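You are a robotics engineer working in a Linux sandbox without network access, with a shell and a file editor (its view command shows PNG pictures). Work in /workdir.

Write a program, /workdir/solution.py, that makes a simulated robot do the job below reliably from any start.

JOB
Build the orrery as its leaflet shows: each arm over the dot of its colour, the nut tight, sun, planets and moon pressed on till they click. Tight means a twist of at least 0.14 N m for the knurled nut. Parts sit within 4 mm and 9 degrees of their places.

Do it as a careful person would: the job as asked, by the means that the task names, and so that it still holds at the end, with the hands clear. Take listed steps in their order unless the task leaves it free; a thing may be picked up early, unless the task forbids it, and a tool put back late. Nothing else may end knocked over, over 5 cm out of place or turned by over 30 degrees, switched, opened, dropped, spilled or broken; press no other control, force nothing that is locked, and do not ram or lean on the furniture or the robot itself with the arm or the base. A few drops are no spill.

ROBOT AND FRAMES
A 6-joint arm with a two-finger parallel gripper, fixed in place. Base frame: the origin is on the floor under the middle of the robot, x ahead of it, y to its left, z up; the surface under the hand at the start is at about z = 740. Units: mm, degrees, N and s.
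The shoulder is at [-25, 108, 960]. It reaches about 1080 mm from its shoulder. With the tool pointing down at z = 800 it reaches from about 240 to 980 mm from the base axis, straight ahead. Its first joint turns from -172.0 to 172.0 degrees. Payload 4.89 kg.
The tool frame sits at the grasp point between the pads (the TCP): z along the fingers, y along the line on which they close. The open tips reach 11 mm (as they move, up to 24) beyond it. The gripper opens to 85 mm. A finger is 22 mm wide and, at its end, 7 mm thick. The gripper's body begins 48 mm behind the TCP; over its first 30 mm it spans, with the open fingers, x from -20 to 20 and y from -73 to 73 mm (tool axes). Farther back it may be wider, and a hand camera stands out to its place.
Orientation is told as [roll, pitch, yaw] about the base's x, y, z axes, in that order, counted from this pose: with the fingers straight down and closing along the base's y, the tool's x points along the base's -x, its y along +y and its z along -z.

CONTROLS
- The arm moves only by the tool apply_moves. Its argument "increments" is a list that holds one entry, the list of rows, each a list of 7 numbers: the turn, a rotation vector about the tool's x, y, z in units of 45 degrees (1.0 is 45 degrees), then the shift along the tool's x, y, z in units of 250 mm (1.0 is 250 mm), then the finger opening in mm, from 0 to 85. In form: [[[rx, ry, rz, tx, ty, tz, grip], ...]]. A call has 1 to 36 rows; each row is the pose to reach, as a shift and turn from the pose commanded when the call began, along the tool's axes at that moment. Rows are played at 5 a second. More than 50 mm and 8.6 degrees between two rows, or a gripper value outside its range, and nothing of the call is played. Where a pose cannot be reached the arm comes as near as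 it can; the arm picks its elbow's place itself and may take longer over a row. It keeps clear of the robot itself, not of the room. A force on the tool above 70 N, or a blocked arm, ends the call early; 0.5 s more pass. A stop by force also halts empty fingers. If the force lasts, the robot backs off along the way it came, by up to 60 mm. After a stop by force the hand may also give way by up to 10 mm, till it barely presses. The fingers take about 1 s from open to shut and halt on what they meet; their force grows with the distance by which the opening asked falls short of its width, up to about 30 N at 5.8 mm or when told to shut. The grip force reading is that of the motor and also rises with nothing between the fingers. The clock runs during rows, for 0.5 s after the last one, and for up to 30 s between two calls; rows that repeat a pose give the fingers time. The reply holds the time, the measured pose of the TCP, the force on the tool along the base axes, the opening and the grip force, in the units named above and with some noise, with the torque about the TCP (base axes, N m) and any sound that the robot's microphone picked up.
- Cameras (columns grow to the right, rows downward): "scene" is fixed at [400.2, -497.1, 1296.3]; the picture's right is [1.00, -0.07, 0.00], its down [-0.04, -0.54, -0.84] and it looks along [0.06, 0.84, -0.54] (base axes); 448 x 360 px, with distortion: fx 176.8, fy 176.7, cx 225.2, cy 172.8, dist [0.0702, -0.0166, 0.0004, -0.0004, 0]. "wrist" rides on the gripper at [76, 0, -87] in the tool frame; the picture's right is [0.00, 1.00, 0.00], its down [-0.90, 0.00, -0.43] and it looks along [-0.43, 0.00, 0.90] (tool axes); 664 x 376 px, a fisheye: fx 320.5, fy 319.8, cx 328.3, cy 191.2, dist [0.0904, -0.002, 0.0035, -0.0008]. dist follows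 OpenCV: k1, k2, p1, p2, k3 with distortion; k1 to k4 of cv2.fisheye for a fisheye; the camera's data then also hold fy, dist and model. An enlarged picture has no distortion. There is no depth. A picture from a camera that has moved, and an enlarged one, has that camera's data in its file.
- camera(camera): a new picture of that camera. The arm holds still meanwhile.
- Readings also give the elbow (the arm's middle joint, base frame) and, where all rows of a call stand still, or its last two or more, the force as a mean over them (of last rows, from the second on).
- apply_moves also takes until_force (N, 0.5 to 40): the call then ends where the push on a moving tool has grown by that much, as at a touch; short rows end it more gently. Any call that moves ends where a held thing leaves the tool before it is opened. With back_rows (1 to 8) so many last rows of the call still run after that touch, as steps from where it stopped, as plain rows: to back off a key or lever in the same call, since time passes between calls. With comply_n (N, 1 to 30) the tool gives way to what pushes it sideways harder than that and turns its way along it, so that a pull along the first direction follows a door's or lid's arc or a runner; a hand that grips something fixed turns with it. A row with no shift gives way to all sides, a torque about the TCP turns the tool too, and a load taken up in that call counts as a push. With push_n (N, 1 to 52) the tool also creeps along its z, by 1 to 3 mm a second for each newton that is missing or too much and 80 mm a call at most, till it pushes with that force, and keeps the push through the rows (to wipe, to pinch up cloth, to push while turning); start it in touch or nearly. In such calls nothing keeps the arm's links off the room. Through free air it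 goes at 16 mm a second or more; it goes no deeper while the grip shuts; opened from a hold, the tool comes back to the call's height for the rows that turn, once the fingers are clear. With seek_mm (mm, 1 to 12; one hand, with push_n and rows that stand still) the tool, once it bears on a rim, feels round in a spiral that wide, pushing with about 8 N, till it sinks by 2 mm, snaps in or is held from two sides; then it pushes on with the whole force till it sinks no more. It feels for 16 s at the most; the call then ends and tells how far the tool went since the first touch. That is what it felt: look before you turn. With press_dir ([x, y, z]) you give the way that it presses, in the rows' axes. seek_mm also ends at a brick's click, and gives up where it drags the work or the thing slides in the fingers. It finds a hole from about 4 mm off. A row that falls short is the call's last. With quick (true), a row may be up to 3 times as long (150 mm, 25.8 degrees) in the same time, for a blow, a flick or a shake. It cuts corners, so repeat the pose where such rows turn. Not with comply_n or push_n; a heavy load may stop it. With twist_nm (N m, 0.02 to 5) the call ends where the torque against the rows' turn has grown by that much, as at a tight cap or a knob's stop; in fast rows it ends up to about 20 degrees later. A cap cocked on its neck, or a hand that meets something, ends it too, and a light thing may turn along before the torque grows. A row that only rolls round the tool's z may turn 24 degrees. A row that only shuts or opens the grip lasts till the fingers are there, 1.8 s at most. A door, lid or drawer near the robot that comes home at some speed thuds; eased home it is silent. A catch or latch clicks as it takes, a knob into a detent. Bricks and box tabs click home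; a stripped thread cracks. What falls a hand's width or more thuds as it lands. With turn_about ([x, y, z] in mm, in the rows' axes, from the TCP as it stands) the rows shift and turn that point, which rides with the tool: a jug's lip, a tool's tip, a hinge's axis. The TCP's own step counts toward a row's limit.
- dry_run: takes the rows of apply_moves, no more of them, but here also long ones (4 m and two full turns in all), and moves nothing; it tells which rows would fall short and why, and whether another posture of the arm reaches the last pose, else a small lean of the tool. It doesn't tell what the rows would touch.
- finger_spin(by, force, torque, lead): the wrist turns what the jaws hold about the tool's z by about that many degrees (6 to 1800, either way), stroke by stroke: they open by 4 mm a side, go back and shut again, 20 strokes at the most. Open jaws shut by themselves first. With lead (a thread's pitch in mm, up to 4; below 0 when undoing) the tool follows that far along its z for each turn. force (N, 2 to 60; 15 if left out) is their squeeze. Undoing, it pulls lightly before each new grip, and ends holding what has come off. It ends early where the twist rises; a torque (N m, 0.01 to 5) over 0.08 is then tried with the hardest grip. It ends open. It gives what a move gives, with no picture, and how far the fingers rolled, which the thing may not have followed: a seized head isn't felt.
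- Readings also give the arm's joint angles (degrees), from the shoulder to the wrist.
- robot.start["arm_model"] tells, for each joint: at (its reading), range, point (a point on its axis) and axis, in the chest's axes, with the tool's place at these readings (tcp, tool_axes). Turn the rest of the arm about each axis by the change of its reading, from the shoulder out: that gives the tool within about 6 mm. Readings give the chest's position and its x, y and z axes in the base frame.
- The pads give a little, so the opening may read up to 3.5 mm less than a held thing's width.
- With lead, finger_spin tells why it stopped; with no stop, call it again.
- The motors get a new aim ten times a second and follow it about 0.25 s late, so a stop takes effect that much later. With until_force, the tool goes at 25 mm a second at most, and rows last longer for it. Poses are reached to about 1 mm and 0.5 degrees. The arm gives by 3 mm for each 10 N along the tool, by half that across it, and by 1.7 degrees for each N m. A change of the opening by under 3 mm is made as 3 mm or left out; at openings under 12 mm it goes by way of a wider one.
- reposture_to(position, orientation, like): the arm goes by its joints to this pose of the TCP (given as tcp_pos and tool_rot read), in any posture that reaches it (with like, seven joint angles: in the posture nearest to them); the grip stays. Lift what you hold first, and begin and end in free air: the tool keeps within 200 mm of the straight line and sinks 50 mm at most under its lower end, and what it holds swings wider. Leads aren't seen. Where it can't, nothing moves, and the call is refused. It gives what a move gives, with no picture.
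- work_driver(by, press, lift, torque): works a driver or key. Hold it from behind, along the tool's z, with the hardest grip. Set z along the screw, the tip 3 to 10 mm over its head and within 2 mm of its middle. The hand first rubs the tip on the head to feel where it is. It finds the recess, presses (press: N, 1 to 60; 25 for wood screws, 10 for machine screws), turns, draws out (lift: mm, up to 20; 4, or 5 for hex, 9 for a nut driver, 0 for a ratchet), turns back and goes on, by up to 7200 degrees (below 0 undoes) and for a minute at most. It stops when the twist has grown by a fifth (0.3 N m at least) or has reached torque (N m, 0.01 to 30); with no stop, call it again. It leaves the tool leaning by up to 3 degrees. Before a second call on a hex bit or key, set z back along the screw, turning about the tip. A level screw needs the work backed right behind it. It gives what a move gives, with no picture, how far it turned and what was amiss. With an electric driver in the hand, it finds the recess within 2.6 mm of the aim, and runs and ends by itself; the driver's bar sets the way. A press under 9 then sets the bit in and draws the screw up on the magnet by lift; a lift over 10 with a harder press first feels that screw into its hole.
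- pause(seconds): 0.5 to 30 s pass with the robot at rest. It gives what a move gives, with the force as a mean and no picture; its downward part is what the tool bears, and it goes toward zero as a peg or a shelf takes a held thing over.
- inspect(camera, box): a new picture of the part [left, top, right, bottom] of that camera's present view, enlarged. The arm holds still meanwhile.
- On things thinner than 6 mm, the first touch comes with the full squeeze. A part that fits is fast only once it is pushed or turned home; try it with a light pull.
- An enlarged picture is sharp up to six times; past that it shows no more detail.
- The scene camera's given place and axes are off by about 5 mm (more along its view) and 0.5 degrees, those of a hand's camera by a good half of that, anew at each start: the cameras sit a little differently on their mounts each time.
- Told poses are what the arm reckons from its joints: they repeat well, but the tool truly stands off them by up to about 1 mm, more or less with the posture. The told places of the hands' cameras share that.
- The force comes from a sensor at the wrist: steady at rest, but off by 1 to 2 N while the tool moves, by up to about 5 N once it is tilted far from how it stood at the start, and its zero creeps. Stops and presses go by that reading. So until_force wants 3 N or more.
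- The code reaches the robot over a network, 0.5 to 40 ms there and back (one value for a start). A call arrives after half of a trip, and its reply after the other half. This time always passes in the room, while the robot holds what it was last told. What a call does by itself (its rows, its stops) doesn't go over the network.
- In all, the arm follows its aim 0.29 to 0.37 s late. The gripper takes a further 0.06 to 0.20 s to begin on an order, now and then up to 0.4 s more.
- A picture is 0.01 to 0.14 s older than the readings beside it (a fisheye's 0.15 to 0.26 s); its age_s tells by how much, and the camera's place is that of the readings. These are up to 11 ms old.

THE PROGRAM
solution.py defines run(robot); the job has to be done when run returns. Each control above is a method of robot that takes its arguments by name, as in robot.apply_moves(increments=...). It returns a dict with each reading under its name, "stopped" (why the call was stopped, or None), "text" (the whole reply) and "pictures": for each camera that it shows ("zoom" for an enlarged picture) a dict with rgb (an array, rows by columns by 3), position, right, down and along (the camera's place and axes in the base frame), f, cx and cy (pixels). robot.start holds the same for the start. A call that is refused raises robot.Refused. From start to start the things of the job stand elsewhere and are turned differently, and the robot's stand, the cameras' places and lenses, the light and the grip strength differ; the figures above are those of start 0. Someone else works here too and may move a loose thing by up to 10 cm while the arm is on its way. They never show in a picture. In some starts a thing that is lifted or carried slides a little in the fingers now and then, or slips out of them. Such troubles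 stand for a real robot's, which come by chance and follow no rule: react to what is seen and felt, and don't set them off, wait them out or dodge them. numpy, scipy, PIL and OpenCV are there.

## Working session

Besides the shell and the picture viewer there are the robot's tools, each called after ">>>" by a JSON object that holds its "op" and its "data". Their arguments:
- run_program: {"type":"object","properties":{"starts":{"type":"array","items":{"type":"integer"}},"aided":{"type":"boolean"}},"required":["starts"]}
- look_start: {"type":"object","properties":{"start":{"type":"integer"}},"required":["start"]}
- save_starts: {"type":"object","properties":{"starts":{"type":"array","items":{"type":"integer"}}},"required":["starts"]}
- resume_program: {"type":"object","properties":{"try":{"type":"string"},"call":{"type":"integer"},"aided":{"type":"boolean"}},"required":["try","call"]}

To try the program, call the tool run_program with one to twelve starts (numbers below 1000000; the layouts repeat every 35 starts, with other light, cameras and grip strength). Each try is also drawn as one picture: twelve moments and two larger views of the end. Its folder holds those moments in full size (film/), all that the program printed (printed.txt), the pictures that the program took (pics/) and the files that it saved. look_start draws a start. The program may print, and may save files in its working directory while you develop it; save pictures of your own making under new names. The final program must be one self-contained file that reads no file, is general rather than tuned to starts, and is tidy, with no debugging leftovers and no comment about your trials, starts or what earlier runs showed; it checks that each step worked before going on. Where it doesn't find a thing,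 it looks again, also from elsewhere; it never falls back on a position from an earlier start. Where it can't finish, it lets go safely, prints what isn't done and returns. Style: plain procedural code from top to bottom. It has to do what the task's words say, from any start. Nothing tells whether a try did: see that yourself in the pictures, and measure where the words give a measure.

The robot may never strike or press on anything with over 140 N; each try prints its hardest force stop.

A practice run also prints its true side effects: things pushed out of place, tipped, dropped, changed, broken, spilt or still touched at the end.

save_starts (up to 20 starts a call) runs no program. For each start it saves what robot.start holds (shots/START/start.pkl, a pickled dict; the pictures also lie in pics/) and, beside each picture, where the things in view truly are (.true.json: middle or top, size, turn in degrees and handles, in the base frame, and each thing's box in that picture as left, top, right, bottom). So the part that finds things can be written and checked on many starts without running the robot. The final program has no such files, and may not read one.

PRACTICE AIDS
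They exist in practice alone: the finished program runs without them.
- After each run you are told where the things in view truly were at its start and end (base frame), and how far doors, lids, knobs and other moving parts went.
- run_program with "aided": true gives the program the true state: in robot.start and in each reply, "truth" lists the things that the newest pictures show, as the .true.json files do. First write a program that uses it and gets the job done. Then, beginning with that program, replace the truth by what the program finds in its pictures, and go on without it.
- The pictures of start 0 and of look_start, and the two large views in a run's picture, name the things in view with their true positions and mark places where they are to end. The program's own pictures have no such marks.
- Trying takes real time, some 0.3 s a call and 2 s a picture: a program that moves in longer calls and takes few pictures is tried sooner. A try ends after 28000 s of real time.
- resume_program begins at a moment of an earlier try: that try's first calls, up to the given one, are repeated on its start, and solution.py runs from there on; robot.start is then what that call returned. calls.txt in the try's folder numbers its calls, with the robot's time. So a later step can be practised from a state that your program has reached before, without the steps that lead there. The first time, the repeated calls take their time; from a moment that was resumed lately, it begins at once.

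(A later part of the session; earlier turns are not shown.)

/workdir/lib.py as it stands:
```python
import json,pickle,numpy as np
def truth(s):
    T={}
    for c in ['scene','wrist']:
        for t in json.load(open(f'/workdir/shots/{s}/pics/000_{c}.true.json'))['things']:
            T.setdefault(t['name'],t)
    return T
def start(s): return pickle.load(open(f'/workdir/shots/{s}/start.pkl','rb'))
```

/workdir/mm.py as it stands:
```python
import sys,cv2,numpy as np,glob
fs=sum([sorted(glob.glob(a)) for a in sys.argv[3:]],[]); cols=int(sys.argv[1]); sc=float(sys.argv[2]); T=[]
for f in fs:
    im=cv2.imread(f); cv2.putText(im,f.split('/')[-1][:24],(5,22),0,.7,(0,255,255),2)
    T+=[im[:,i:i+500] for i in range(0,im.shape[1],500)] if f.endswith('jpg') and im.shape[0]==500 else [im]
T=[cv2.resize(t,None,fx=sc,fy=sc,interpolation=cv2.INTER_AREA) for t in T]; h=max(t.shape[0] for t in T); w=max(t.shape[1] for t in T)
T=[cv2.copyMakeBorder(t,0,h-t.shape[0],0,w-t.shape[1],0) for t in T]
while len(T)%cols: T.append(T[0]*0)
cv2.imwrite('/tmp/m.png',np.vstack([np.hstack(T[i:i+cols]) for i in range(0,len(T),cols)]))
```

>>> {"op": "run_program", "data": {"starts": [1,3,5,7,11,13,17,30], "aided": true}}

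```text
start 1: the program ran to its end; ended at 1439 s after 548 calls; force stops 0; side effects: none; picture: runs/027_start1/film.png
truly, at the start (base frame, mm): orrery base middle [757.0, 311.0, 812.0], turned -45.0 degrees; gear wheel middle [731.0, 75.0, 745.0], turned 78.0 degrees; purple arm middle [737.0, 497.0, 786.0], turned 56.0 degrees; orange arm middle [507.0, 531.0, 780.0], turned 24.0 degrees; red arm middle [605.0, 640.0, 774.0], turned -64.0 degrees; blue arm middle [502.0, 405.0, 768.0], turned 37.0 degrees; green arm middle [822.0, 442.0, 762.0], turned 117.0 degrees; black arm middle [568.0, 199.0, 756.0], turned 61.0 degrees; purple planet middle [1045.0, 119.0, 755.0], turned 61.0 degrees; orange planet middle [891.0, 283.0, 753.0], turned 17.0 degrees; red planet middle [958.0, 339.0, 747.0], turned 86.0 degrees; blue planet middle [658.0, 263.0, 749.0], turned -39.0 degrees; green planet middle [815.0, 167.0, 748.0], turned 48.0 degrees; black planet middle [992.0, 121.0, 746.0], turned -166.0 degrees; knurled nut middle [676.0, 189.0, 746.0], turned 147.0 degrees; yellow sun middle [696.0, 118.0, 756.0], turned -108.0 degrees
truly, at the end (base frame, mm): orrery base middle [757.0, 311.0, 812.0], turned -45.0 degrees; gear wheel middle [757.0, 312.0, 785.0], turned 134.0 degrees; purple arm middle [775.0, 378.0, 836.0], turned 75.0 degrees; orange arm middle [798.0, 268.0, 842.0], turned -46.0 degrees; red arm middle [709.0, 299.0, 848.0], turned -165.0 degrees; blue arm middle [810.0, 326.0, 852.0], turned 15.0 degrees; green arm middle [733.0, 335.0, 860.0], turned 135.0 degrees; black arm middle [570.0, 214.0, 752.0], turned -80.0 degrees; purple planet middle [806.0, 58.0, 755.0], turned 21.0 degrees; orange planet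 middle [625.0, 420.0, 759.0], turned -25.0 degrees; red planet middle [672.0, 491.0, 753.0], turned 131.0 degrees; blue planet middle [605.0, 163.0, 749.0], turned -30.0 degrees; white moon middle [660.0, 71.0, 751.0], turned 146.0 degrees; green planet middle [565.0, 120.0, 754.0], turned 48.0 degrees; black planet middle [852.0, 10.0, 752.0], turned 23.0 degrees; knurled nut middle [676.0, 189.0, 746.0], turned 147.0 degrees
0 Plan [np.str_('green arm'), np.str_('purple arm'), np.str_('black arm')] True
236 Black planet: it is hemmed in, so others go first.
244 Black planet: the fingers did not close on the black planet.
306 !! heard thud
308 Green arm: injected drop at [773.3 394.3 926.7]: [([826.0, 412.0, 762.0], 0)].
354 !! heard thud
356 Purple arm: injected drop at [690.3 443.6 926.1]: [([726.0, 487.0, 786.0], 0)].
462 Black arm: injected drop at [711.6 280.1 927.5]: [([570.0, 214.0, 752.0], 90)].
484 Black arm: the hand met something on its way down.
492 Black arm: the arm cannot get there.
502 Black arm: the hand met something on its way down.
510 Black arm: the arm cannot get there.
520 Black arm: the hand met something on its way down.
544 Black arm: the hand met something on its way down.
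548 Not mounted: black arm, nut, black planet, green planet, moon, blue planet, red planet, orange planet, purple planet, sun.

start 3: the program ran to its end; ended at 2546 s after 905 calls; force stops 0; side effects: none; picture: runs/027_start3/film.png
truly, at the start (base frame, mm): orrery base middle [637.0, 283.0, 812.0], turned -45.0 degrees; gear wheel middle [686.0, -115.0, 745.0], turned -147.0 degrees; purple arm middle [524.0, 403.0, 786.0], turned 72.0 degrees; orange arm middle [442.0, 460.0, 780.0], turned -149.0 degrees; red arm middle [429.0, 570.0, 774.0], turned 45.0 degrees; blue arm middle [443.0, 236.0, 768.0], turned -32.0 degrees; green arm middle [724.0, 456.0, 762.0], turned -140.0 degrees; black arm middle [789.0, 335.0, 756.0], turned 97.0 degrees; purple planet middle [581.0, 155.0, 755.0], turned -75.0 degrees; orange planet middle [637.0, -91.0, 752.0], turned -58.0 degrees; red planet middle [743.0, -56.0, 747.0], turned 82.0 degrees; blue planet middle [927.0, 115.0, 749.0], turned -172.0 degrees; white moon middle [831.0, 255.0, 746.0], turned -103.0 degrees; black planet middle [720.0, 366.0, 746.0], turned 3.0 degrees; knurled nut middle [586.0, 513.0, 746.0], turned -38.0 degrees; yellow sun middle [707.0, 229.0, 758.0], turned 177.0 degrees
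truly, at the end (base frame, mm): orrery base middle [637.0, 284.0, 812.0], turned -45.0 degrees; gear wheel middle [637.0, 283.0, 785.0], turned 135.0 degrees; purple arm middle [657.0, 351.0, 835.0], turned 74.0 degrees; orange arm middle [680.0, 241.0, 841.0], turned -45.0 degrees; red arm middle [589.0, 271.0, 850.0], turned -166.0 degrees; blue arm middle [691.0, 295.0, 852.0], turned 12.0 degrees; green arm middle [614.0, 307.0, 860.0], turned 134.0 degrees; black arm middle [631.0, 260.0, 866.0], turned -104.0 degrees; purple planet middle [678.0, 421.0, 887.0], turned -98.0 degrees; orange planet middle [725.0, 197.0, 891.0], turned 57.0 degrees; red planet middle [540.0, 259.0, 890.0], turned -171.0 degrees; blue planet middle [721.0, 302.0, 886.0], turned 158.0 degrees; white moon middle [752.0, 308.0, 881.0], turned -145.0 degrees; green planet middle [590.0, 332.0, 889.0], turned 122.0 degrees; black planet middle [624.0, 233.0, 886.0], turned 148.0 degrees; knurled nut middle [637.0, 284.0, 869.0], turned 7.0 degrees
0 Plan [np.str_('green arm'), np.str_('blue arm'), np.str_('orange arm')] True
283 !! stopped in row 5: the held thing left the tool; the commanded pose is now the measured one [686.1, -115.1, 785.9] 36.90
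284 Gear: the gear is no longer in the fingers.
374 !! stopped in row 4: the held thing left the tool; the commanded pose is now the measured one [492.4, 339.9, 867.2] 0.00
374 Purple arm: the purple arm is no longer in the fingers.
405 !! heard thud
407 Orange arm: injected drop at [507.4 470.1 928. ]: [([434.0, 516.0, 750.0], 94)].
484 !! heard thud
486 Blue arm: injected drop at [426.7 267.5 927.4]: [([420.0, 238.0, 768.0], 0)].
514 !! heard thud
516 Green arm: injected drop at [702.1 396.3 926.1]: [([766.0, 319.0, 752.0], 90)].
544 Green arm: something stands where the part was to be set down.
548 Setting down: something stands where the part was to be set down.
639 Flipped nut? [([599.0, 525.0, 746.0], 180)]
643 Nut: the fingers did not close on the nut.
905 The orrery is built.

start 5: the program ran to its end; ended at 2262 s after 850 calls; force stops 0; side effects: none; picture: runs/027_start5/film.png
truly, at the start (base frame, mm): orrery base middle [656.0, 392.0, 812.0], turned -48.0 degrees; gear wheel middle [632.0, 93.0, 745.0], turned 168.0 degrees; purple arm middle [546.0, 262.0, 786.0], turned -85.0 degrees; orange arm middle [436.0, 385.0, 780.0], turned 128.0 degrees; red arm middle [417.0, 554.0, 774.0], turned 73.0 degrees; blue arm middle [528.0, 534.0, 768.0], turned 36.0 degrees; green arm middle [614.0, 666.0, 762.0], turned -76.0 degrees; black arm middle [708.0, 570.0, 756.0], turned 130.0 degrees; purple planet middle [713.0, 203.0, 755.0], turned 121.0 degrees; orange planet middle [1002.0, 224.0, 753.0], turned 153.0 degrees; red planet middle [797.0, 316.0, 747.0], turned -134.0 degrees; white moon middle [870.0, 146.0, 746.0], turned -37.0 degrees; green planet middle [911.0, 240.0, 760.0], turned -145.0 degrees; knurled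 nut middle [879.0, 397.0, 746.0], turned 76.0 degrees; yellow sun middle [748.0, 481.0, 756.0], turned 176.0 degrees; green candle middle [219.0, 502.0, 795.0], turned -45.0 degrees
truly, at the end (base frame, mm): orrery base middle [656.0, 393.0, 812.0], turned -48.0 degrees; gear wheel middle [656.0, 393.0, 785.0], turned -49.0 degrees; purple arm middle [681.0, 459.0, 835.0], turned 70.0 degrees; orange arm middle [697.0, 348.0, 841.0], turned -49.0 degrees; red arm middle [609.0, 383.0, 850.0], turned -168.0 degrees; blue arm middle [711.0, 403.0, 852.0], turned 10.0 degrees; green arm middle [635.0, 418.0, 861.0], turned 131.0 degrees; black arm middle [648.0, 370.0, 866.0], turned -109.0 degrees; purple planet middle [707.0, 527.0, 888.0], turned -1.0 degrees; orange planet middle [739.0, 301.0, 890.0], turned 2.0 degrees; red planet middle [559.0, 372.0, 890.0], turned -91.0 degrees; blue planet middle [741.0, 408.0, 886.0], turned -103.0 degrees; white moon middle [772.0, 414.0, 881.0], turned 89.0 degrees; green planet middle [612.0, 444.0, 889.0], turned 13.0 degrees; black planet middle [640.0, 344.0, 886.0], turned -47.0 degrees; knurled nut middle [656.0, 393.0, 869.0], turned 71.0 degrees
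0 Plan [np.str_('black arm'), np.str_('purple arm'), np.str_('blue arm')] False
169 Moon: it is hemmed in, so others go first.
173 Green planet: it is hemmed in, so others go first.
278 Black arm: injected drop at [623.2 596.8 874.8]: [([715.0, 601.0, 756.0], 0)].
322 !! heard thud
324 Purple arm: injected drop at [577.9 351.6 935.3]: [([516.0, 342.0, 787.0], 23)].
367 !! stopped in row 7: the held thing left the tool; the commanded pose is now the measured one [467.4, 332.9, 928.5] 0.00
367 !! heard thud
367 Orange arm: the orange arm is no longer in the fingers.
418 !! heard thud
420 Blue arm: injected drop at [483.6 501.1 927.2]: [([496.0, 552.0, 750.0], 94)].
445 !! stopped in row 5: the held thing left the tool; the commanded pose is now the measured one [487.0, 501.0, 789.5] 0.00
445 Blue arm: the blue arm is no longer in the fingers.
717 Orange planet: the orange planet did not click.
791 !! stopped in row 6: the held thing left the tool; the commanded pose is now the measured one [475.7, 427.1, 937.6] 0.00
791 Sun: the sun is no longer in the fingers.
850 The orrery is built.

start 7: the program ran to its end; ended at 2361 s after 841 calls; force stops 0; side effects: none; picture: runs/027_start7/film.png
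truly, at the start (base frame, mm): orrery base middle [503.0, 526.0, 812.0], turned -43.0 degrees; gear wheel middle [822.0, 294.0, 745.0], turned 72.0 degrees; purple arm middle [399.0, 345.0, 786.0], turned -19.0 degrees; orange arm middle [305.0, 696.0, 780.0], turned 39.0 degrees; red arm middle [237.0, 716.0, 774.0], turned 43.0 degrees; blue arm middle [230.0, 540.0, 768.0], turned 47.0 degrees; green arm middle [460.0, 693.0, 762.0], turned 109.0 degrees; black arm middle [265.0, 427.0, 756.0], turned 169.0 degrees; purple planet middle [737.0, 514.0, 755.0], turned 147.0 degrees; orange planet middle [679.0, 482.0, 753.0], turned -10.0 degrees; red planet middle [583.0, 188.0, 747.0], turned -25.0 degrees; blue planet middle [805.0, 263.0, 752.0], turned -16.0 degrees; white moon middle [817.0, 404.0, 746.0], turned -36.0 degrees; green planet middle [762.0, 275.0, 748.0], turned 24.0 degrees; black planet middle [534.0, 647.0, 746.0], turned 93.0 degrees; knurled nut middle [646.0, 597.0, 746.0], turned -165.0 degrees
truly, at the end (base frame, mm): orrery base middle [503.0, 526.0, 812.0], turned -43.0 degrees; gear wheel middle [503.0, 526.0, 785.0], turned -44.0 degrees; purple arm middle [521.0, 594.0, 835.0], turned 75.0 degrees; orange arm middle [547.0, 485.0, 841.0], turned -44.0 degrees; red arm middle [456.0, 512.0, 850.0], turned -164.0 degrees; blue arm middle [557.0, 540.0, 852.0], turned 14.0 degrees; green arm middle [479.0, 548.0, 860.0], turned 138.0 degrees; black arm middle [499.0, 502.0, 866.0], turned -100.0 degrees; purple planet middle [541.0, 664.0, 887.0], turned 151.0 degrees; orange planet middle [593.0, 442.0, 892.0], turned -151.0 degrees; red planet middle [407.0, 498.0, 889.0], turned 43.0 degrees; blue planet middle [586.0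, 547.0, 886.0], turned 160.0 degrees; white moon middle [617.0, 555.0, 881.0], turned 158.0 degrees; green planet middle [453.0, 572.0, 888.0], turned -35.0 degrees; black planet middle [494.0, 475.0, 886.0], turned -101.0 degrees; knurled nut middle [503.0, 526.0, 869.0], turned 57.0 degrees
0 Plan [np.str_('blue arm'), np.str_('purple arm'), np.str_('green arm')] True
136 Blue planet: it is hemmed in, so others go first.
331 Flipped nut? []
360 Purple arm: injected drop at [456.3 473.1 932.2]: [].
471 !! heard thud
473 Blue arm: injected drop at [410.6 517.6 930. ]: [].
517 !! heard thud
519 Green arm: injected drop at [489.  547.2 929.3]: [].
841 The orrery is built.

start 11: the program ran to its end; ended at 2323 s after 828 calls; force stops 0; side effects: none; picture: runs/027_start11/film.png
truly, at the start (base frame, mm): orrery base middle [700.0, -297.0, 812.0], turned -135.0 degrees; gear wheel middle [442.0, -237.0, 745.0], turned 37.0 degrees; purple arm middle [711.0, -58.0, 786.0], turned 174.0 degrees; orange arm middle [775.0, 69.0, 780.0], turned -36.0 degrees; red arm middle [1005.0, -197.0, 774.0], turned 5.0 degrees; blue arm middle [911.0, -290.0, 768.0], turned 171.0 degrees; green arm middle [567.0, -148.0, 762.0], turned -158.0 degrees; black arm middle [814.0, -142.0, 756.0], turned -120.0 degrees; purple planet middle [591.0, -363.0, 755.0], turned -24.0 degrees; orange planet middle [510.0, -448.0, 764.0], turned -99.0 degrees; red planet middle [737.0, -518.0, 747.0], turned -85.0 degrees; blue planet middle [784.0, -478.0, 749.0], turned 167.0 degrees; white moon middle [628.0, -589.0, 746.0], turned 94.0 degrees; green planet middle [534.0, -300.0, 748.0], turned -49.0 degrees; black planet middle [692.0, -489.0, 746.0], turned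 158.0 degrees; knurled nut middle [826.0, -414.0, 746.0], turned 29.0 degrees
truly, at the end (base frame, mm): orrery base middle [701.0, -298.0, 812.0], turned -134.0 degrees; gear wheel middle [701.0, -298.0, 785.0], turned 162.0 degrees; purple arm middle [769.0, -315.0, 835.0], turned -13.0 degrees; orange arm middle [660.0, -343.0, 841.0], turned -133.0 degrees; red arm middle [687.0, -251.0, 850.0], turned 106.0 degrees; blue arm middle [714.0, -352.0, 852.0], turned -76.0 degrees; green arm middle [723.0, -275.0, 860.0], turned 46.0 degrees; black arm middle [676.0, -293.0, 867.0], turned 169.0 degrees; purple planet middle [840.0, -333.0, 888.0], turned -4.0 degrees; orange planet middle [618.0, -390.0, 891.0], turned -64.0 degrees; red planet middle [673.0, -202.0, 890.0], turned -175.0 degrees; blue planet middle [722.0, -381.0, 886.0], turned 39.0 degrees; white moon middle [729.0, -412.0, 881.0], turned -128.0 degrees; green planet middle [748.0, -250.0, 889.0], turned 34.0 degrees; black planet middle [650.0, -288.0, 886.0], turned 110.0 degrees; knurled nut middle [701.0, -298.0, 869.0], turned -78.0 degrees
0 Plan [np.str_('black arm'), np.str_('purple arm'), np.str_('red arm'), 'gear'] True
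306 Flipped nut? []
317 Gear: injected drop at [ 441.5 -237.   869.3]: [].
344 !! heard thud
346 Purple arm: injected drop at [ 744.7 -168.6  931. ]: [].
426 !! heard thud
428 Red arm: injected drop at [ 766.7 -269.4  931.1]: [].
530 Black arm: injected drop at [ 824.7 -120.9  904.4]: [].
828 The orrery is built.

start 13: the program ran to its end; ended at 2018 s after 770 calls; force stops 0; side effects: none; picture: runs/027_start13/film.png
truly, at the start (base frame, mm): orrery base middle [698.0, 267.0, 812.0], turned -49.0 degrees; gear wheel middle [759.0, 151.0, 745.0], turned -33.0 degrees; purple arm middle [580.0, 386.0, 786.0], turned 39.0 degrees; orange arm middle [485.0, 481.0, 780.0], turned 73.0 degrees; red arm middle [464.0, 174.0, 774.0], turned 147.0 degrees; blue arm middle [558.0, 439.0, 768.0], turned 48.0 degrees; green arm middle [523.0, 256.0, 762.0], turned -134.0 degrees; black arm middle [636.0, 96.0, 756.0], turned -88.0 degrees; purple planet middle [760.0, 115.0, 758.0], turned 153.0 degrees; orange planet middle [978.0, 62.0, 753.0], turned 171.0 degrees; blue planet middle [790.0, 402.0, 749.0], turned -86.0 degrees; white moon middle [855.0, 232.0, 746.0], turned -136.0 degrees; green planet middle [803.0, 29.0, 748.0], turned 36.0 degrees; black planet middle [880.0, 384.0, 746.0], turned -8.0 degrees; yellow sun middle [602.0, 171.0, 756.0], turned 146.0 degrees; green candle middle [297.0, 438.0, 795.0], turned -45.0 degrees
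truly, at the end (base frame, mm): orrery base middle [698.0, 267.0, 812.0], turned -49.0 degrees; gear wheel middle [698.0, 267.0, 785.0], turned 73.0 degrees; purple arm middle [723.0, 333.0, 835.0], turned 70.0 degrees; orange arm middle [738.0, 221.0, 841.0], turned -49.0 degrees; red arm middle [650.0, 257.0, 850.0], turned -169.0 degrees; blue arm middle [753.0, 276.0, 852.0], turned 10.0 degrees; green arm middle [677.0, 292.0, 861.0], turned 130.0 degrees; black arm middle [689.0, 244.0, 866.0], turned -111.0 degrees; purple planet middle [750.0, 401.0, 888.0], turned 68.0 degrees; orange planet middle [781.0, 174.0, 890.0], turned -138.0 degrees; red planet middle [600.0, 247.0, 890.0], turned -169.0 degrees; blue planet middle [783.0, 281.0, 886.0], turned -89.0 degrees; white moon middle [814.0, 287.0, 881.0], turned -154.0 degrees; green planet middle [654.0, 319.0, 889.0], turned -117.0 degrees; black planet middle [679.0, 218.0, 886.0], turned -4.0 degrees; knurled nut middle [698.0, 267.0, 869.0], turned -66.0 degrees
0 Plan [np.str_('blue arm'), np.str_('orange arm'), np.str_('red arm')] False
142 Red planet: it is hemmed in, so others go first.
340 !! heard thud
342 Orange arm: injected drop at [589.7 335.7 930.1]: [([590.0, 408.0, 750.0], 94)].
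400 !! heard thud
402 Red arm: injected drop at [552.1 171.4 927.5]: [([481.0, 177.0, 774.0], 0)].
431 !! heard thud
433 Blue arm: injected drop at [571.6 360.2 926.7]: [([558.0, 401.0, 768.0], 0)].
545 Green planet: the fingers did not close on the green planet.
770 The orrery is built.

start 17: the program ran to its end; ended at 2040 s after 752 calls; force stops 0; side effects: none; picture: runs/027_start17/film.png
truly, at the start (base frame, mm): orrery base middle [782.0, 202.0, 812.0], turned -51.0 degrees; gear wheel middle [769.0, 20.0, 745.0], turned 159.0 degrees; purple arm middle [734.0, 374.0, 786.0], turned 44.0 degrees; orange arm middle [633.0, 376.0, 780.0], turned 55.0 degrees; red arm middle [558.0, 428.0, 774.0], turned 62.0 degrees; blue arm middle [613.0, 143.0, 768.0], turned 144.0 degrees; green arm middle [851.0, 399.0, 762.0], turned 38.0 degrees; black arm middle [620.0, 251.0, 756.0], turned -161.0 degrees; purple planet middle [1060.0, 178.0, 755.0], turned -15.0 degrees; orange planet middle [905.0, 140.0, 753.0], turned -43.0 degrees; red planet middle [719.0, 43.0, 747.0], turned -105.0 degrees; blue planet middle [1051.0, 26.0, 749.0], turned 147.0 degrees; green planet middle [874.0, 297.0, 748.0], turned -145.0 degrees; black planet middle [975.0, 269.0, 746.0], turned 35.0 degrees; knurled nut middle [928.0, 284.0, 746.0], turned 138.0 degrees; yellow sun middle [841.0, -10.0, 756.0], turned -13.0 degrees
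truly, at the end (base frame, mm): orrery base middle [782.0, 202.0, 812.0], turned -51.0 degrees; gear wheel middle [782.0, 202.0, 785.0], turned 6.0 degrees; purple arm middle [809.0, 267.0, 835.0], turned 68.0 degrees; orange arm middle [820.0, 155.0, 841.0], turned -51.0 degrees; red arm middle [734.0, 193.0, 849.0], turned -171.0 degrees; blue arm middle [837.0, 210.0, 852.0], turned 9.0 degrees; green arm middle [761.0, 227.0, 861.0], turned 129.0 degrees; black arm middle [773.0, 179.0, 866.0], turned -111.0 degrees; purple planet middle [837.0, 334.0, 888.0], turned 13.0 degrees; orange planet middle [861.0, 106.0, 891.0], turned -2.0 degrees; red planet middle [683.0, 185.0, 889.0], turned 6.0 degrees; blue planet middle [867.0, 214.0, 886.0], turned 109.0 degrees; white moon middle [898.0, 219.0, 881.0], turned -155.0 degrees; green planet middle [739.0, 255.0, 889.0], turned -128.0 degrees; black planet middle [763.0, 153.0, 886.0], turned -51.0 degrees; knurled nut middle [782.0, 202.0, 869.0], turned 129.0 degrees
0 Plan [np.str_('black arm'), np.str_('red arm'), np.str_('green arm')] False
155 Blue planet: it is hemmed in, so others go first.
175 !! stopped in row 2: the held thing left the tool; the commanded pose is now the measured one [715.0, -85.1, 765.5] 0.00
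176 Moon: the fingers did not close on the moon.
376 Red arm: injected drop at [749.4 225.1 926.6]: [([663.0, 248.0, 750.0], 95)].
433 !! stopped in row 5: the held thing left the tool; the commanded pose is now the measured one [656.9, 110.2, 789.8] 0.00
433 Blue arm: the blue arm is no longer in the fingers.
465 Green arm: injected drop at [816.1 372.8 927.2]: [([808.0, 380.0, 762.0], 0)].
495 Black arm: injected drop at [718.3 229.1 927.8]: [([725.0, 279.0, 756.0], 0)].
752 The orrery is built.

start 30: the program ran to its end; ended at 2008 s after 779 calls; force stops 0; side effects: none; picture: runs/027_start30/film.png
truly, at the start (base frame, mm): orrery base middle [712.0, 418.0, 812.0], turned -42.0 degrees; gear wheel middle [701.0, 77.0, 745.0], turned -166.0 degrees; purple arm middle [519.0, 517.0, 786.0], turned 46.0 degrees; orange arm middle [396.0, 486.0, 780.0], turned -128.0 degrees; red arm middle [556.0, 347.0, 774.0], turned -52.0 degrees; blue arm middle [594.0, 676.0, 768.0], turned -126.0 degrees; green arm middle [700.0, 607.0, 762.0], turned 11.0 degrees; black arm middle [578.0, 216.0, 756.0], turned -51.0 degrees; purple planet middle [772.0, 293.0, 755.0], turned 100.0 degrees; orange planet middle [860.0, 481.0, 753.0], turned -73.0 degrees; white moon middle [582.0, 146.0, 746.0], turned -92.0 degrees; green planet middle [833.0, 102.0, 748.0], turned -137.0 degrees; yellow sun middle [989.0, 199.0, 756.0], turned -45.0 degrees
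truly, at the end (base frame, mm): orrery base middle [712.0, 418.0, 812.0], turned -42.0 degrees; gear wheel middle [712.0, 418.0, 785.0], turned 138.0 degrees; purple arm middle [729.0, 486.0, 835.0], turned 77.0 degrees; orange arm middle [757.0, 377.0, 841.0], turned -42.0 degrees; red arm middle [666.0, 402.0, 850.0], turned -162.0 degrees; blue arm middle [766.0, 434.0, 852.0], turned 17.0 degrees; green arm middle [688.0, 440.0, 861.0], turned 138.0 degrees; black arm middle [706.0, 394.0, 866.0], turned -105.0 degrees; purple planet middle [746.0, 557.0, 888.0], turned 22.0 degrees; orange planet middle [805.0, 335.0, 890.0], turned -22.0 degrees; red planet middle [617.0, 385.0, 890.0], turned 22.0 degrees; blue planet middle [794.0, 443.0, 886.0], turned 95.0 degrees; white moon middle [825.0, 452.0, 881.0], turned 172.0 degrees; green planet middle [662.0, 464.0, 889.0], turned 179.0 degrees; black planet middle [699.0, 368.0, 886.0], turned 96.0 degrees; knurled nut middle [712.0, 418.0, 869.0], turned 64.0 degrees
0 Plan [np.str_('red arm'), np.str_('green arm'), np.str_('purple arm')] True
158 Blue planet: it is hemmed in, so others go first.
346 Purple arm: injected drop at [509.  452.2 874.9]: [([509.0, 508.0, 786.0], 0)].
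406 !! heard thud
408 Red arm: injected drop at [598.5 398.6 926.6]: [([609.0, 440.0, 774.0], 0)].
455 !! heard thud
457 Green arm: injected drop at [692.  503.8 927.4]: [([606.0, 561.0, 762.0], 0)].
513 Nut: the hand met something on its way down.
553 Black planet: the black planet has turned in the fingers.
779 The orrery is built.
```

```bash
cd /workdir && awk '$1>=455' runs/027_start1/log.txt | cut -c1-220; ls runs/027_start1 | grep -E '^n0(4[6-9]|5)'; sed -n '475,512p' runs/027_start1/calls.txt | cut -c1-200
```

```text
455 see black arm 0.87 [556.5 177.7 739.6] 0.00
455 ready? black arm  0.3 1000.0
455 take black arm cost 0.3 lean 0 37.00 [556.5 177.7 769.2]
458 width 26.00 26.00
459 mount plan black arm 0.29
462 Black arm: injected drop at [711.6 280.1 927.5]: [([570.0, 214.0, 752.0], 90)].
468 see fallen black arm 0.40 [745.8 211.7 851.1] 138.87
468 see black arm not there [711.6 280.1 740. ]
482 see black arm 0.26 [907.5 489.7 740.4] 0.00
482 see fallen black arm 0.53 [889.2 496.6 749.5] 76.01
482 ready? black arm lying 123.9 1000.0
482 take black arm cost 123.9 lean 47 18 [885.5 502.3 769.1]
484 short [-0.6 -0.1 30.1]
484 Black arm: the hand met something on its way down.
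492 see black arm 0.27 [910.7 492.5 740.6] 0.00
492 see fallen black arm 0.56 [964.3 424.7 748.9] 76.23
492 ready? black arm lying 362.0 1000.0
492 take black arm cost 362.0 lean 34 18.00 [939.4 465.9 770.9]
492 Black arm: the arm cannot get there.
500 see fallen black arm 0.51 [965.1 424.9 747.6] 77.02
500 ready? black arm lying 412.7 1000.0
500 take black arm cost 412.7 lean 30 18.00 [937.4 469.1 769.6]
502 short [-0.1 -0.2 47.7]
502 Black arm: the hand met something on its way down.
510 see fallen black arm 0.52 [896.2 505.1 747.1] 77.08
510 ready? black arm lying 401.3 1000.0
510 take black arm cost 401.3 lean 32 18.00 [941.6 470.9 770.4]
510 Black arm: the arm cannot get there.
518 see black arm 0.30 [915.9 495.  740.8] 0.00
518 see black arm 0.27 [932.4 508.7 739.9] 0.00
518 see fallen black arm 0.56 [967.  429.3 747.7] 77.35
518 ready? black arm lying 361.9 1000.0
518 take black arm cost 361.9 lean 32 18.00 [935.3 476.  771.9]
520 short [-0.5 -0.  43.2]
520 Black arm: the hand met something on its way down.
528 see black arm 0.24 [917.6 495.4 741. ] 0.00
528 see fallen black arm 0.47 [969.4 430.9 747. ] 76.74
528 see black arm not there [967.  429.3 747.7]
542 see black arm 0.22 [917.  495.4 740.1] 0.00
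542 see fallen black arm 0.53 [968.5 429.6 749.2] 75.87
542 ready? black arm lying 416.7 1000.0
542 take black arm cost 416.7 lean 30 18.00 [942.  475.8 769. ]
544 short [ 0.  -0.6 47.1]
544 Black arm: the hand met something on its way down.
548 Not mounted: black arm, nut, black planet, green planet, moon, blue planet, red planet, orange planet, purple planet, sun.
n0468_black_arm_not_there.jpg
n0468_fallen_black_arm.jpg
n0482_black_arm.jpg
n0482_fallen_black_arm.jpg
n0492_black_arm.jpg
n0492_fallen_black_arm.jpg
n0500_fallen_black_arm.jpg
n0510_fallen_black_arm.jpg
n0518_black_arm.jpg
n0518_fallen_black_arm.jpg
n0528_black_arm.jpg
n0528_black_arm_not_there.jpg
n0528_fallen_black_arm.jpg
n0542_black_arm.jpg
n0542_fallen_black_arm.jpg
475 1141.0 s apply_moves
476 1141.0 s inspect
477 1145.5 s apply_moves
478 1145.5 s inspect
479 1147.9 s apply_moves
480 1147.9 s inspect
481 1151.4 s apply_moves
482 1151.4 s inspect
483 1176.9 s apply_moves
484 1184.3 s apply_moves
485 1185.5 s apply_moves
486 1187.2 s apply_moves
487 1192.5 s apply_moves
488 1192.5 s inspect
489 1194.9 s apply_moves
490 1194.9 s inspect
491 1198.4 s apply_moves
492 1198.4 s inspect
493 1220.2 s apply_moves
494 1221.5 s apply_moves
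495 1222.9 s apply_moves
496 1222.9 s inspect
497 1225.8 s apply_moves
498 1225.8 s inspect
499 1227.5 s apply_moves
500 1227.5 s inspect
501 1247.1 s apply_moves
502 1254.5 s apply_moves
503 1255.8 s apply_moves
504 1257.0 s apply_moves
505 1260.0 s apply_moves
506 1260.1 s inspect
507 1262.9 s apply_moves
508 1262.9 s inspect
509 1266.4 s apply_moves
510 1266.4 s inspect
511 1284.7 s apply_moves
512 1285.9 s apply_moves
```

```bash
cd /workdir/runs/027_start1 && python ../../mm.py 2 0.7 n0468_black_arm_not_there.jpg n0482_fallen_black_arm.jpg n0492_fallen_black_arm.jpg n0542_fallen_black_arm.jpg; cat ../../dev.py | head -80
```

```text
import glob,pickle,numpy as np,cv2,sys,time
np.set_printoptions(precision=2,suppress=True,linewidth=200)
from lib import *
for f in sorted(glob.glob('/workdir/src/[a-y]_*.py')): exec(compile(open(f).read(),f,'exec'))
def note(*a): pass
class Stub:
    def __init__(s,n): s.start=start(n%35)
def load(path):
    n=int(path.split('start')[1].split('/')[0].split('_')[0]); begin(Stub(n))
    T,L=pickle.load(open(path+'/log.pkl','rb')); V={}
    for e in L:
        state.p,state.R,state.width=e['p'],e['R'],e['width']
        v=as_view(dict(e['told'],rgb=cv2.imdecode(e['png'],1))); V.setdefault(e['tag'],[]).append(v)
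    return T,V
def sheet(ims,cols,out='/tmp/m.png',sc=1.0):
    ims=[cv2.resize(np.ascontiguousarray(i if i.ndim==3 else np.dstack([i]*3)).astype(np.uint8),None,fx=sc,fy=sc,interpolation=cv2.INTER_AREA) for i in ims]
    h=max(i.shape[0] for i in ims);w=max(i.shape[1] for i in ims)
    ims=[cv2.copyMakeBorder(i,0,h-i.shape[0],0,w-i.shape[1],0) for i in ims]
    while len(ims)%cols: ims.append(ims[0]*0)
    cv2.imwrite(out,np.vstack([np.hstack(ims[i:i+cols]) for i in range(0,len(ims),cols)])[:,:,::-1])
def dots(im,uv,col=(0,255,255),r=1):
    for u in np.reshape(uv,(-1,2)):
        if np.all(np.abs(u)<5000): cv2.circle(im,(int(round(u[0]*16)),int(round(u[1]*16))),int(r*16),col,-1,cv2.LINE_AA,4)
    return im
TN={'gear':'gear wheel','nut':'knurled nut','sun':'yellow sun','moon':'white moon'}
def true_pose(T,part):
    t=T.get(TN.get(part.name,part.name))
    if t is None: return None
    c=np.array(t['centre'],float)
    if part.kind=='sphere':
        a=heading(t['yaw']+90)*np.sin(np.radians(t['tilt']))-UP*np.cos(np.radians(t['tilt']))
        return c-a*4.7,swing(UP,-a) if t['tilt']>0 else np.eye(3)
    if part.kind=='arm': c=c-heading(t['yaw'])*(t['size'][0]/2-13)
    return at_height(c,t['foot_top_z'][0]),turn(UP,t['yaw'])
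def wood_of(v,b):
    uv=project(v,np.vstack([circle(at_height(b,TABLE),r)[:,:3] for r in (110,140,170,200)]))
    return np.median(sample(log_colours(v),uv)[shown(v,uv)],0)
import json
def pic(path):
    d=json.load(open(path[:-4]+'.json')); d['rgb']=cv2.imread(path)[:,:,::-1].copy()
    for k in ('position','right','down','along'): d[k]=np.array(d[k],float)
    v=as_view(d); v.fingers=np.zeros(d['rgb'].shape[:2],np.uint8); return v
import re
def restore(run,last=False):
    n=int(run.split('start')[1]); begin(Stub(n))
    ck=sorted(glob.glob(run+'/ck*.pkl'),key=lambda f:int(re.findall(r'ck(\d+)',f)[0]))[-1 if last else 0]
    vars(state).update(pickle.load(open(ck,'rb'))); fresh=make_parts()
    for k,p in state.parts.items(): fresh[k].at,fresh[k].axes,fresh[k].mounted=p.at,p.axes,p.mounted
    state.parts=fresh; return n
def pic_calls(run):
    fs=sorted([f for f in glob.glob(run+'/pics/*.png') if '/000_' not in f],key=lambda f:int(f.split('/')[-1].split('_')[0]))
    cs=[int(l.split()[0]) for l in open(run+'/calls.txt') if l.split() and l.split()[-1] in ('inspect','camera')]
    return list(zip(cs,fs))
def views_before(run,call,k=2):
    return [pic(f) for c,f in pic_calls(run) if c<=call][-k:] if 0 else [pic(f) for f in [f for c,f in pic_calls(run) if c<=call][-k:]]
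def poses_of(run):
    P={}
    with open(run+'/poses.pkl','rb') as f:
        while True:
            try: e=pickle.load(f); P[e[0]]=e
            except EOFError: return P
def views_at(run,call,k=2,zoom=True):
    P=poses_of(run); V=[]
    for c,f in [(c,f) for c,f in pic_calls(run) if c<=call and (not zoom or 'zoom' in f)][-k:]:
        _,state.p,state.R,state.width=P[c][:4]
        v=pic(f); del v.fingers; V.append(v)
    return V
```

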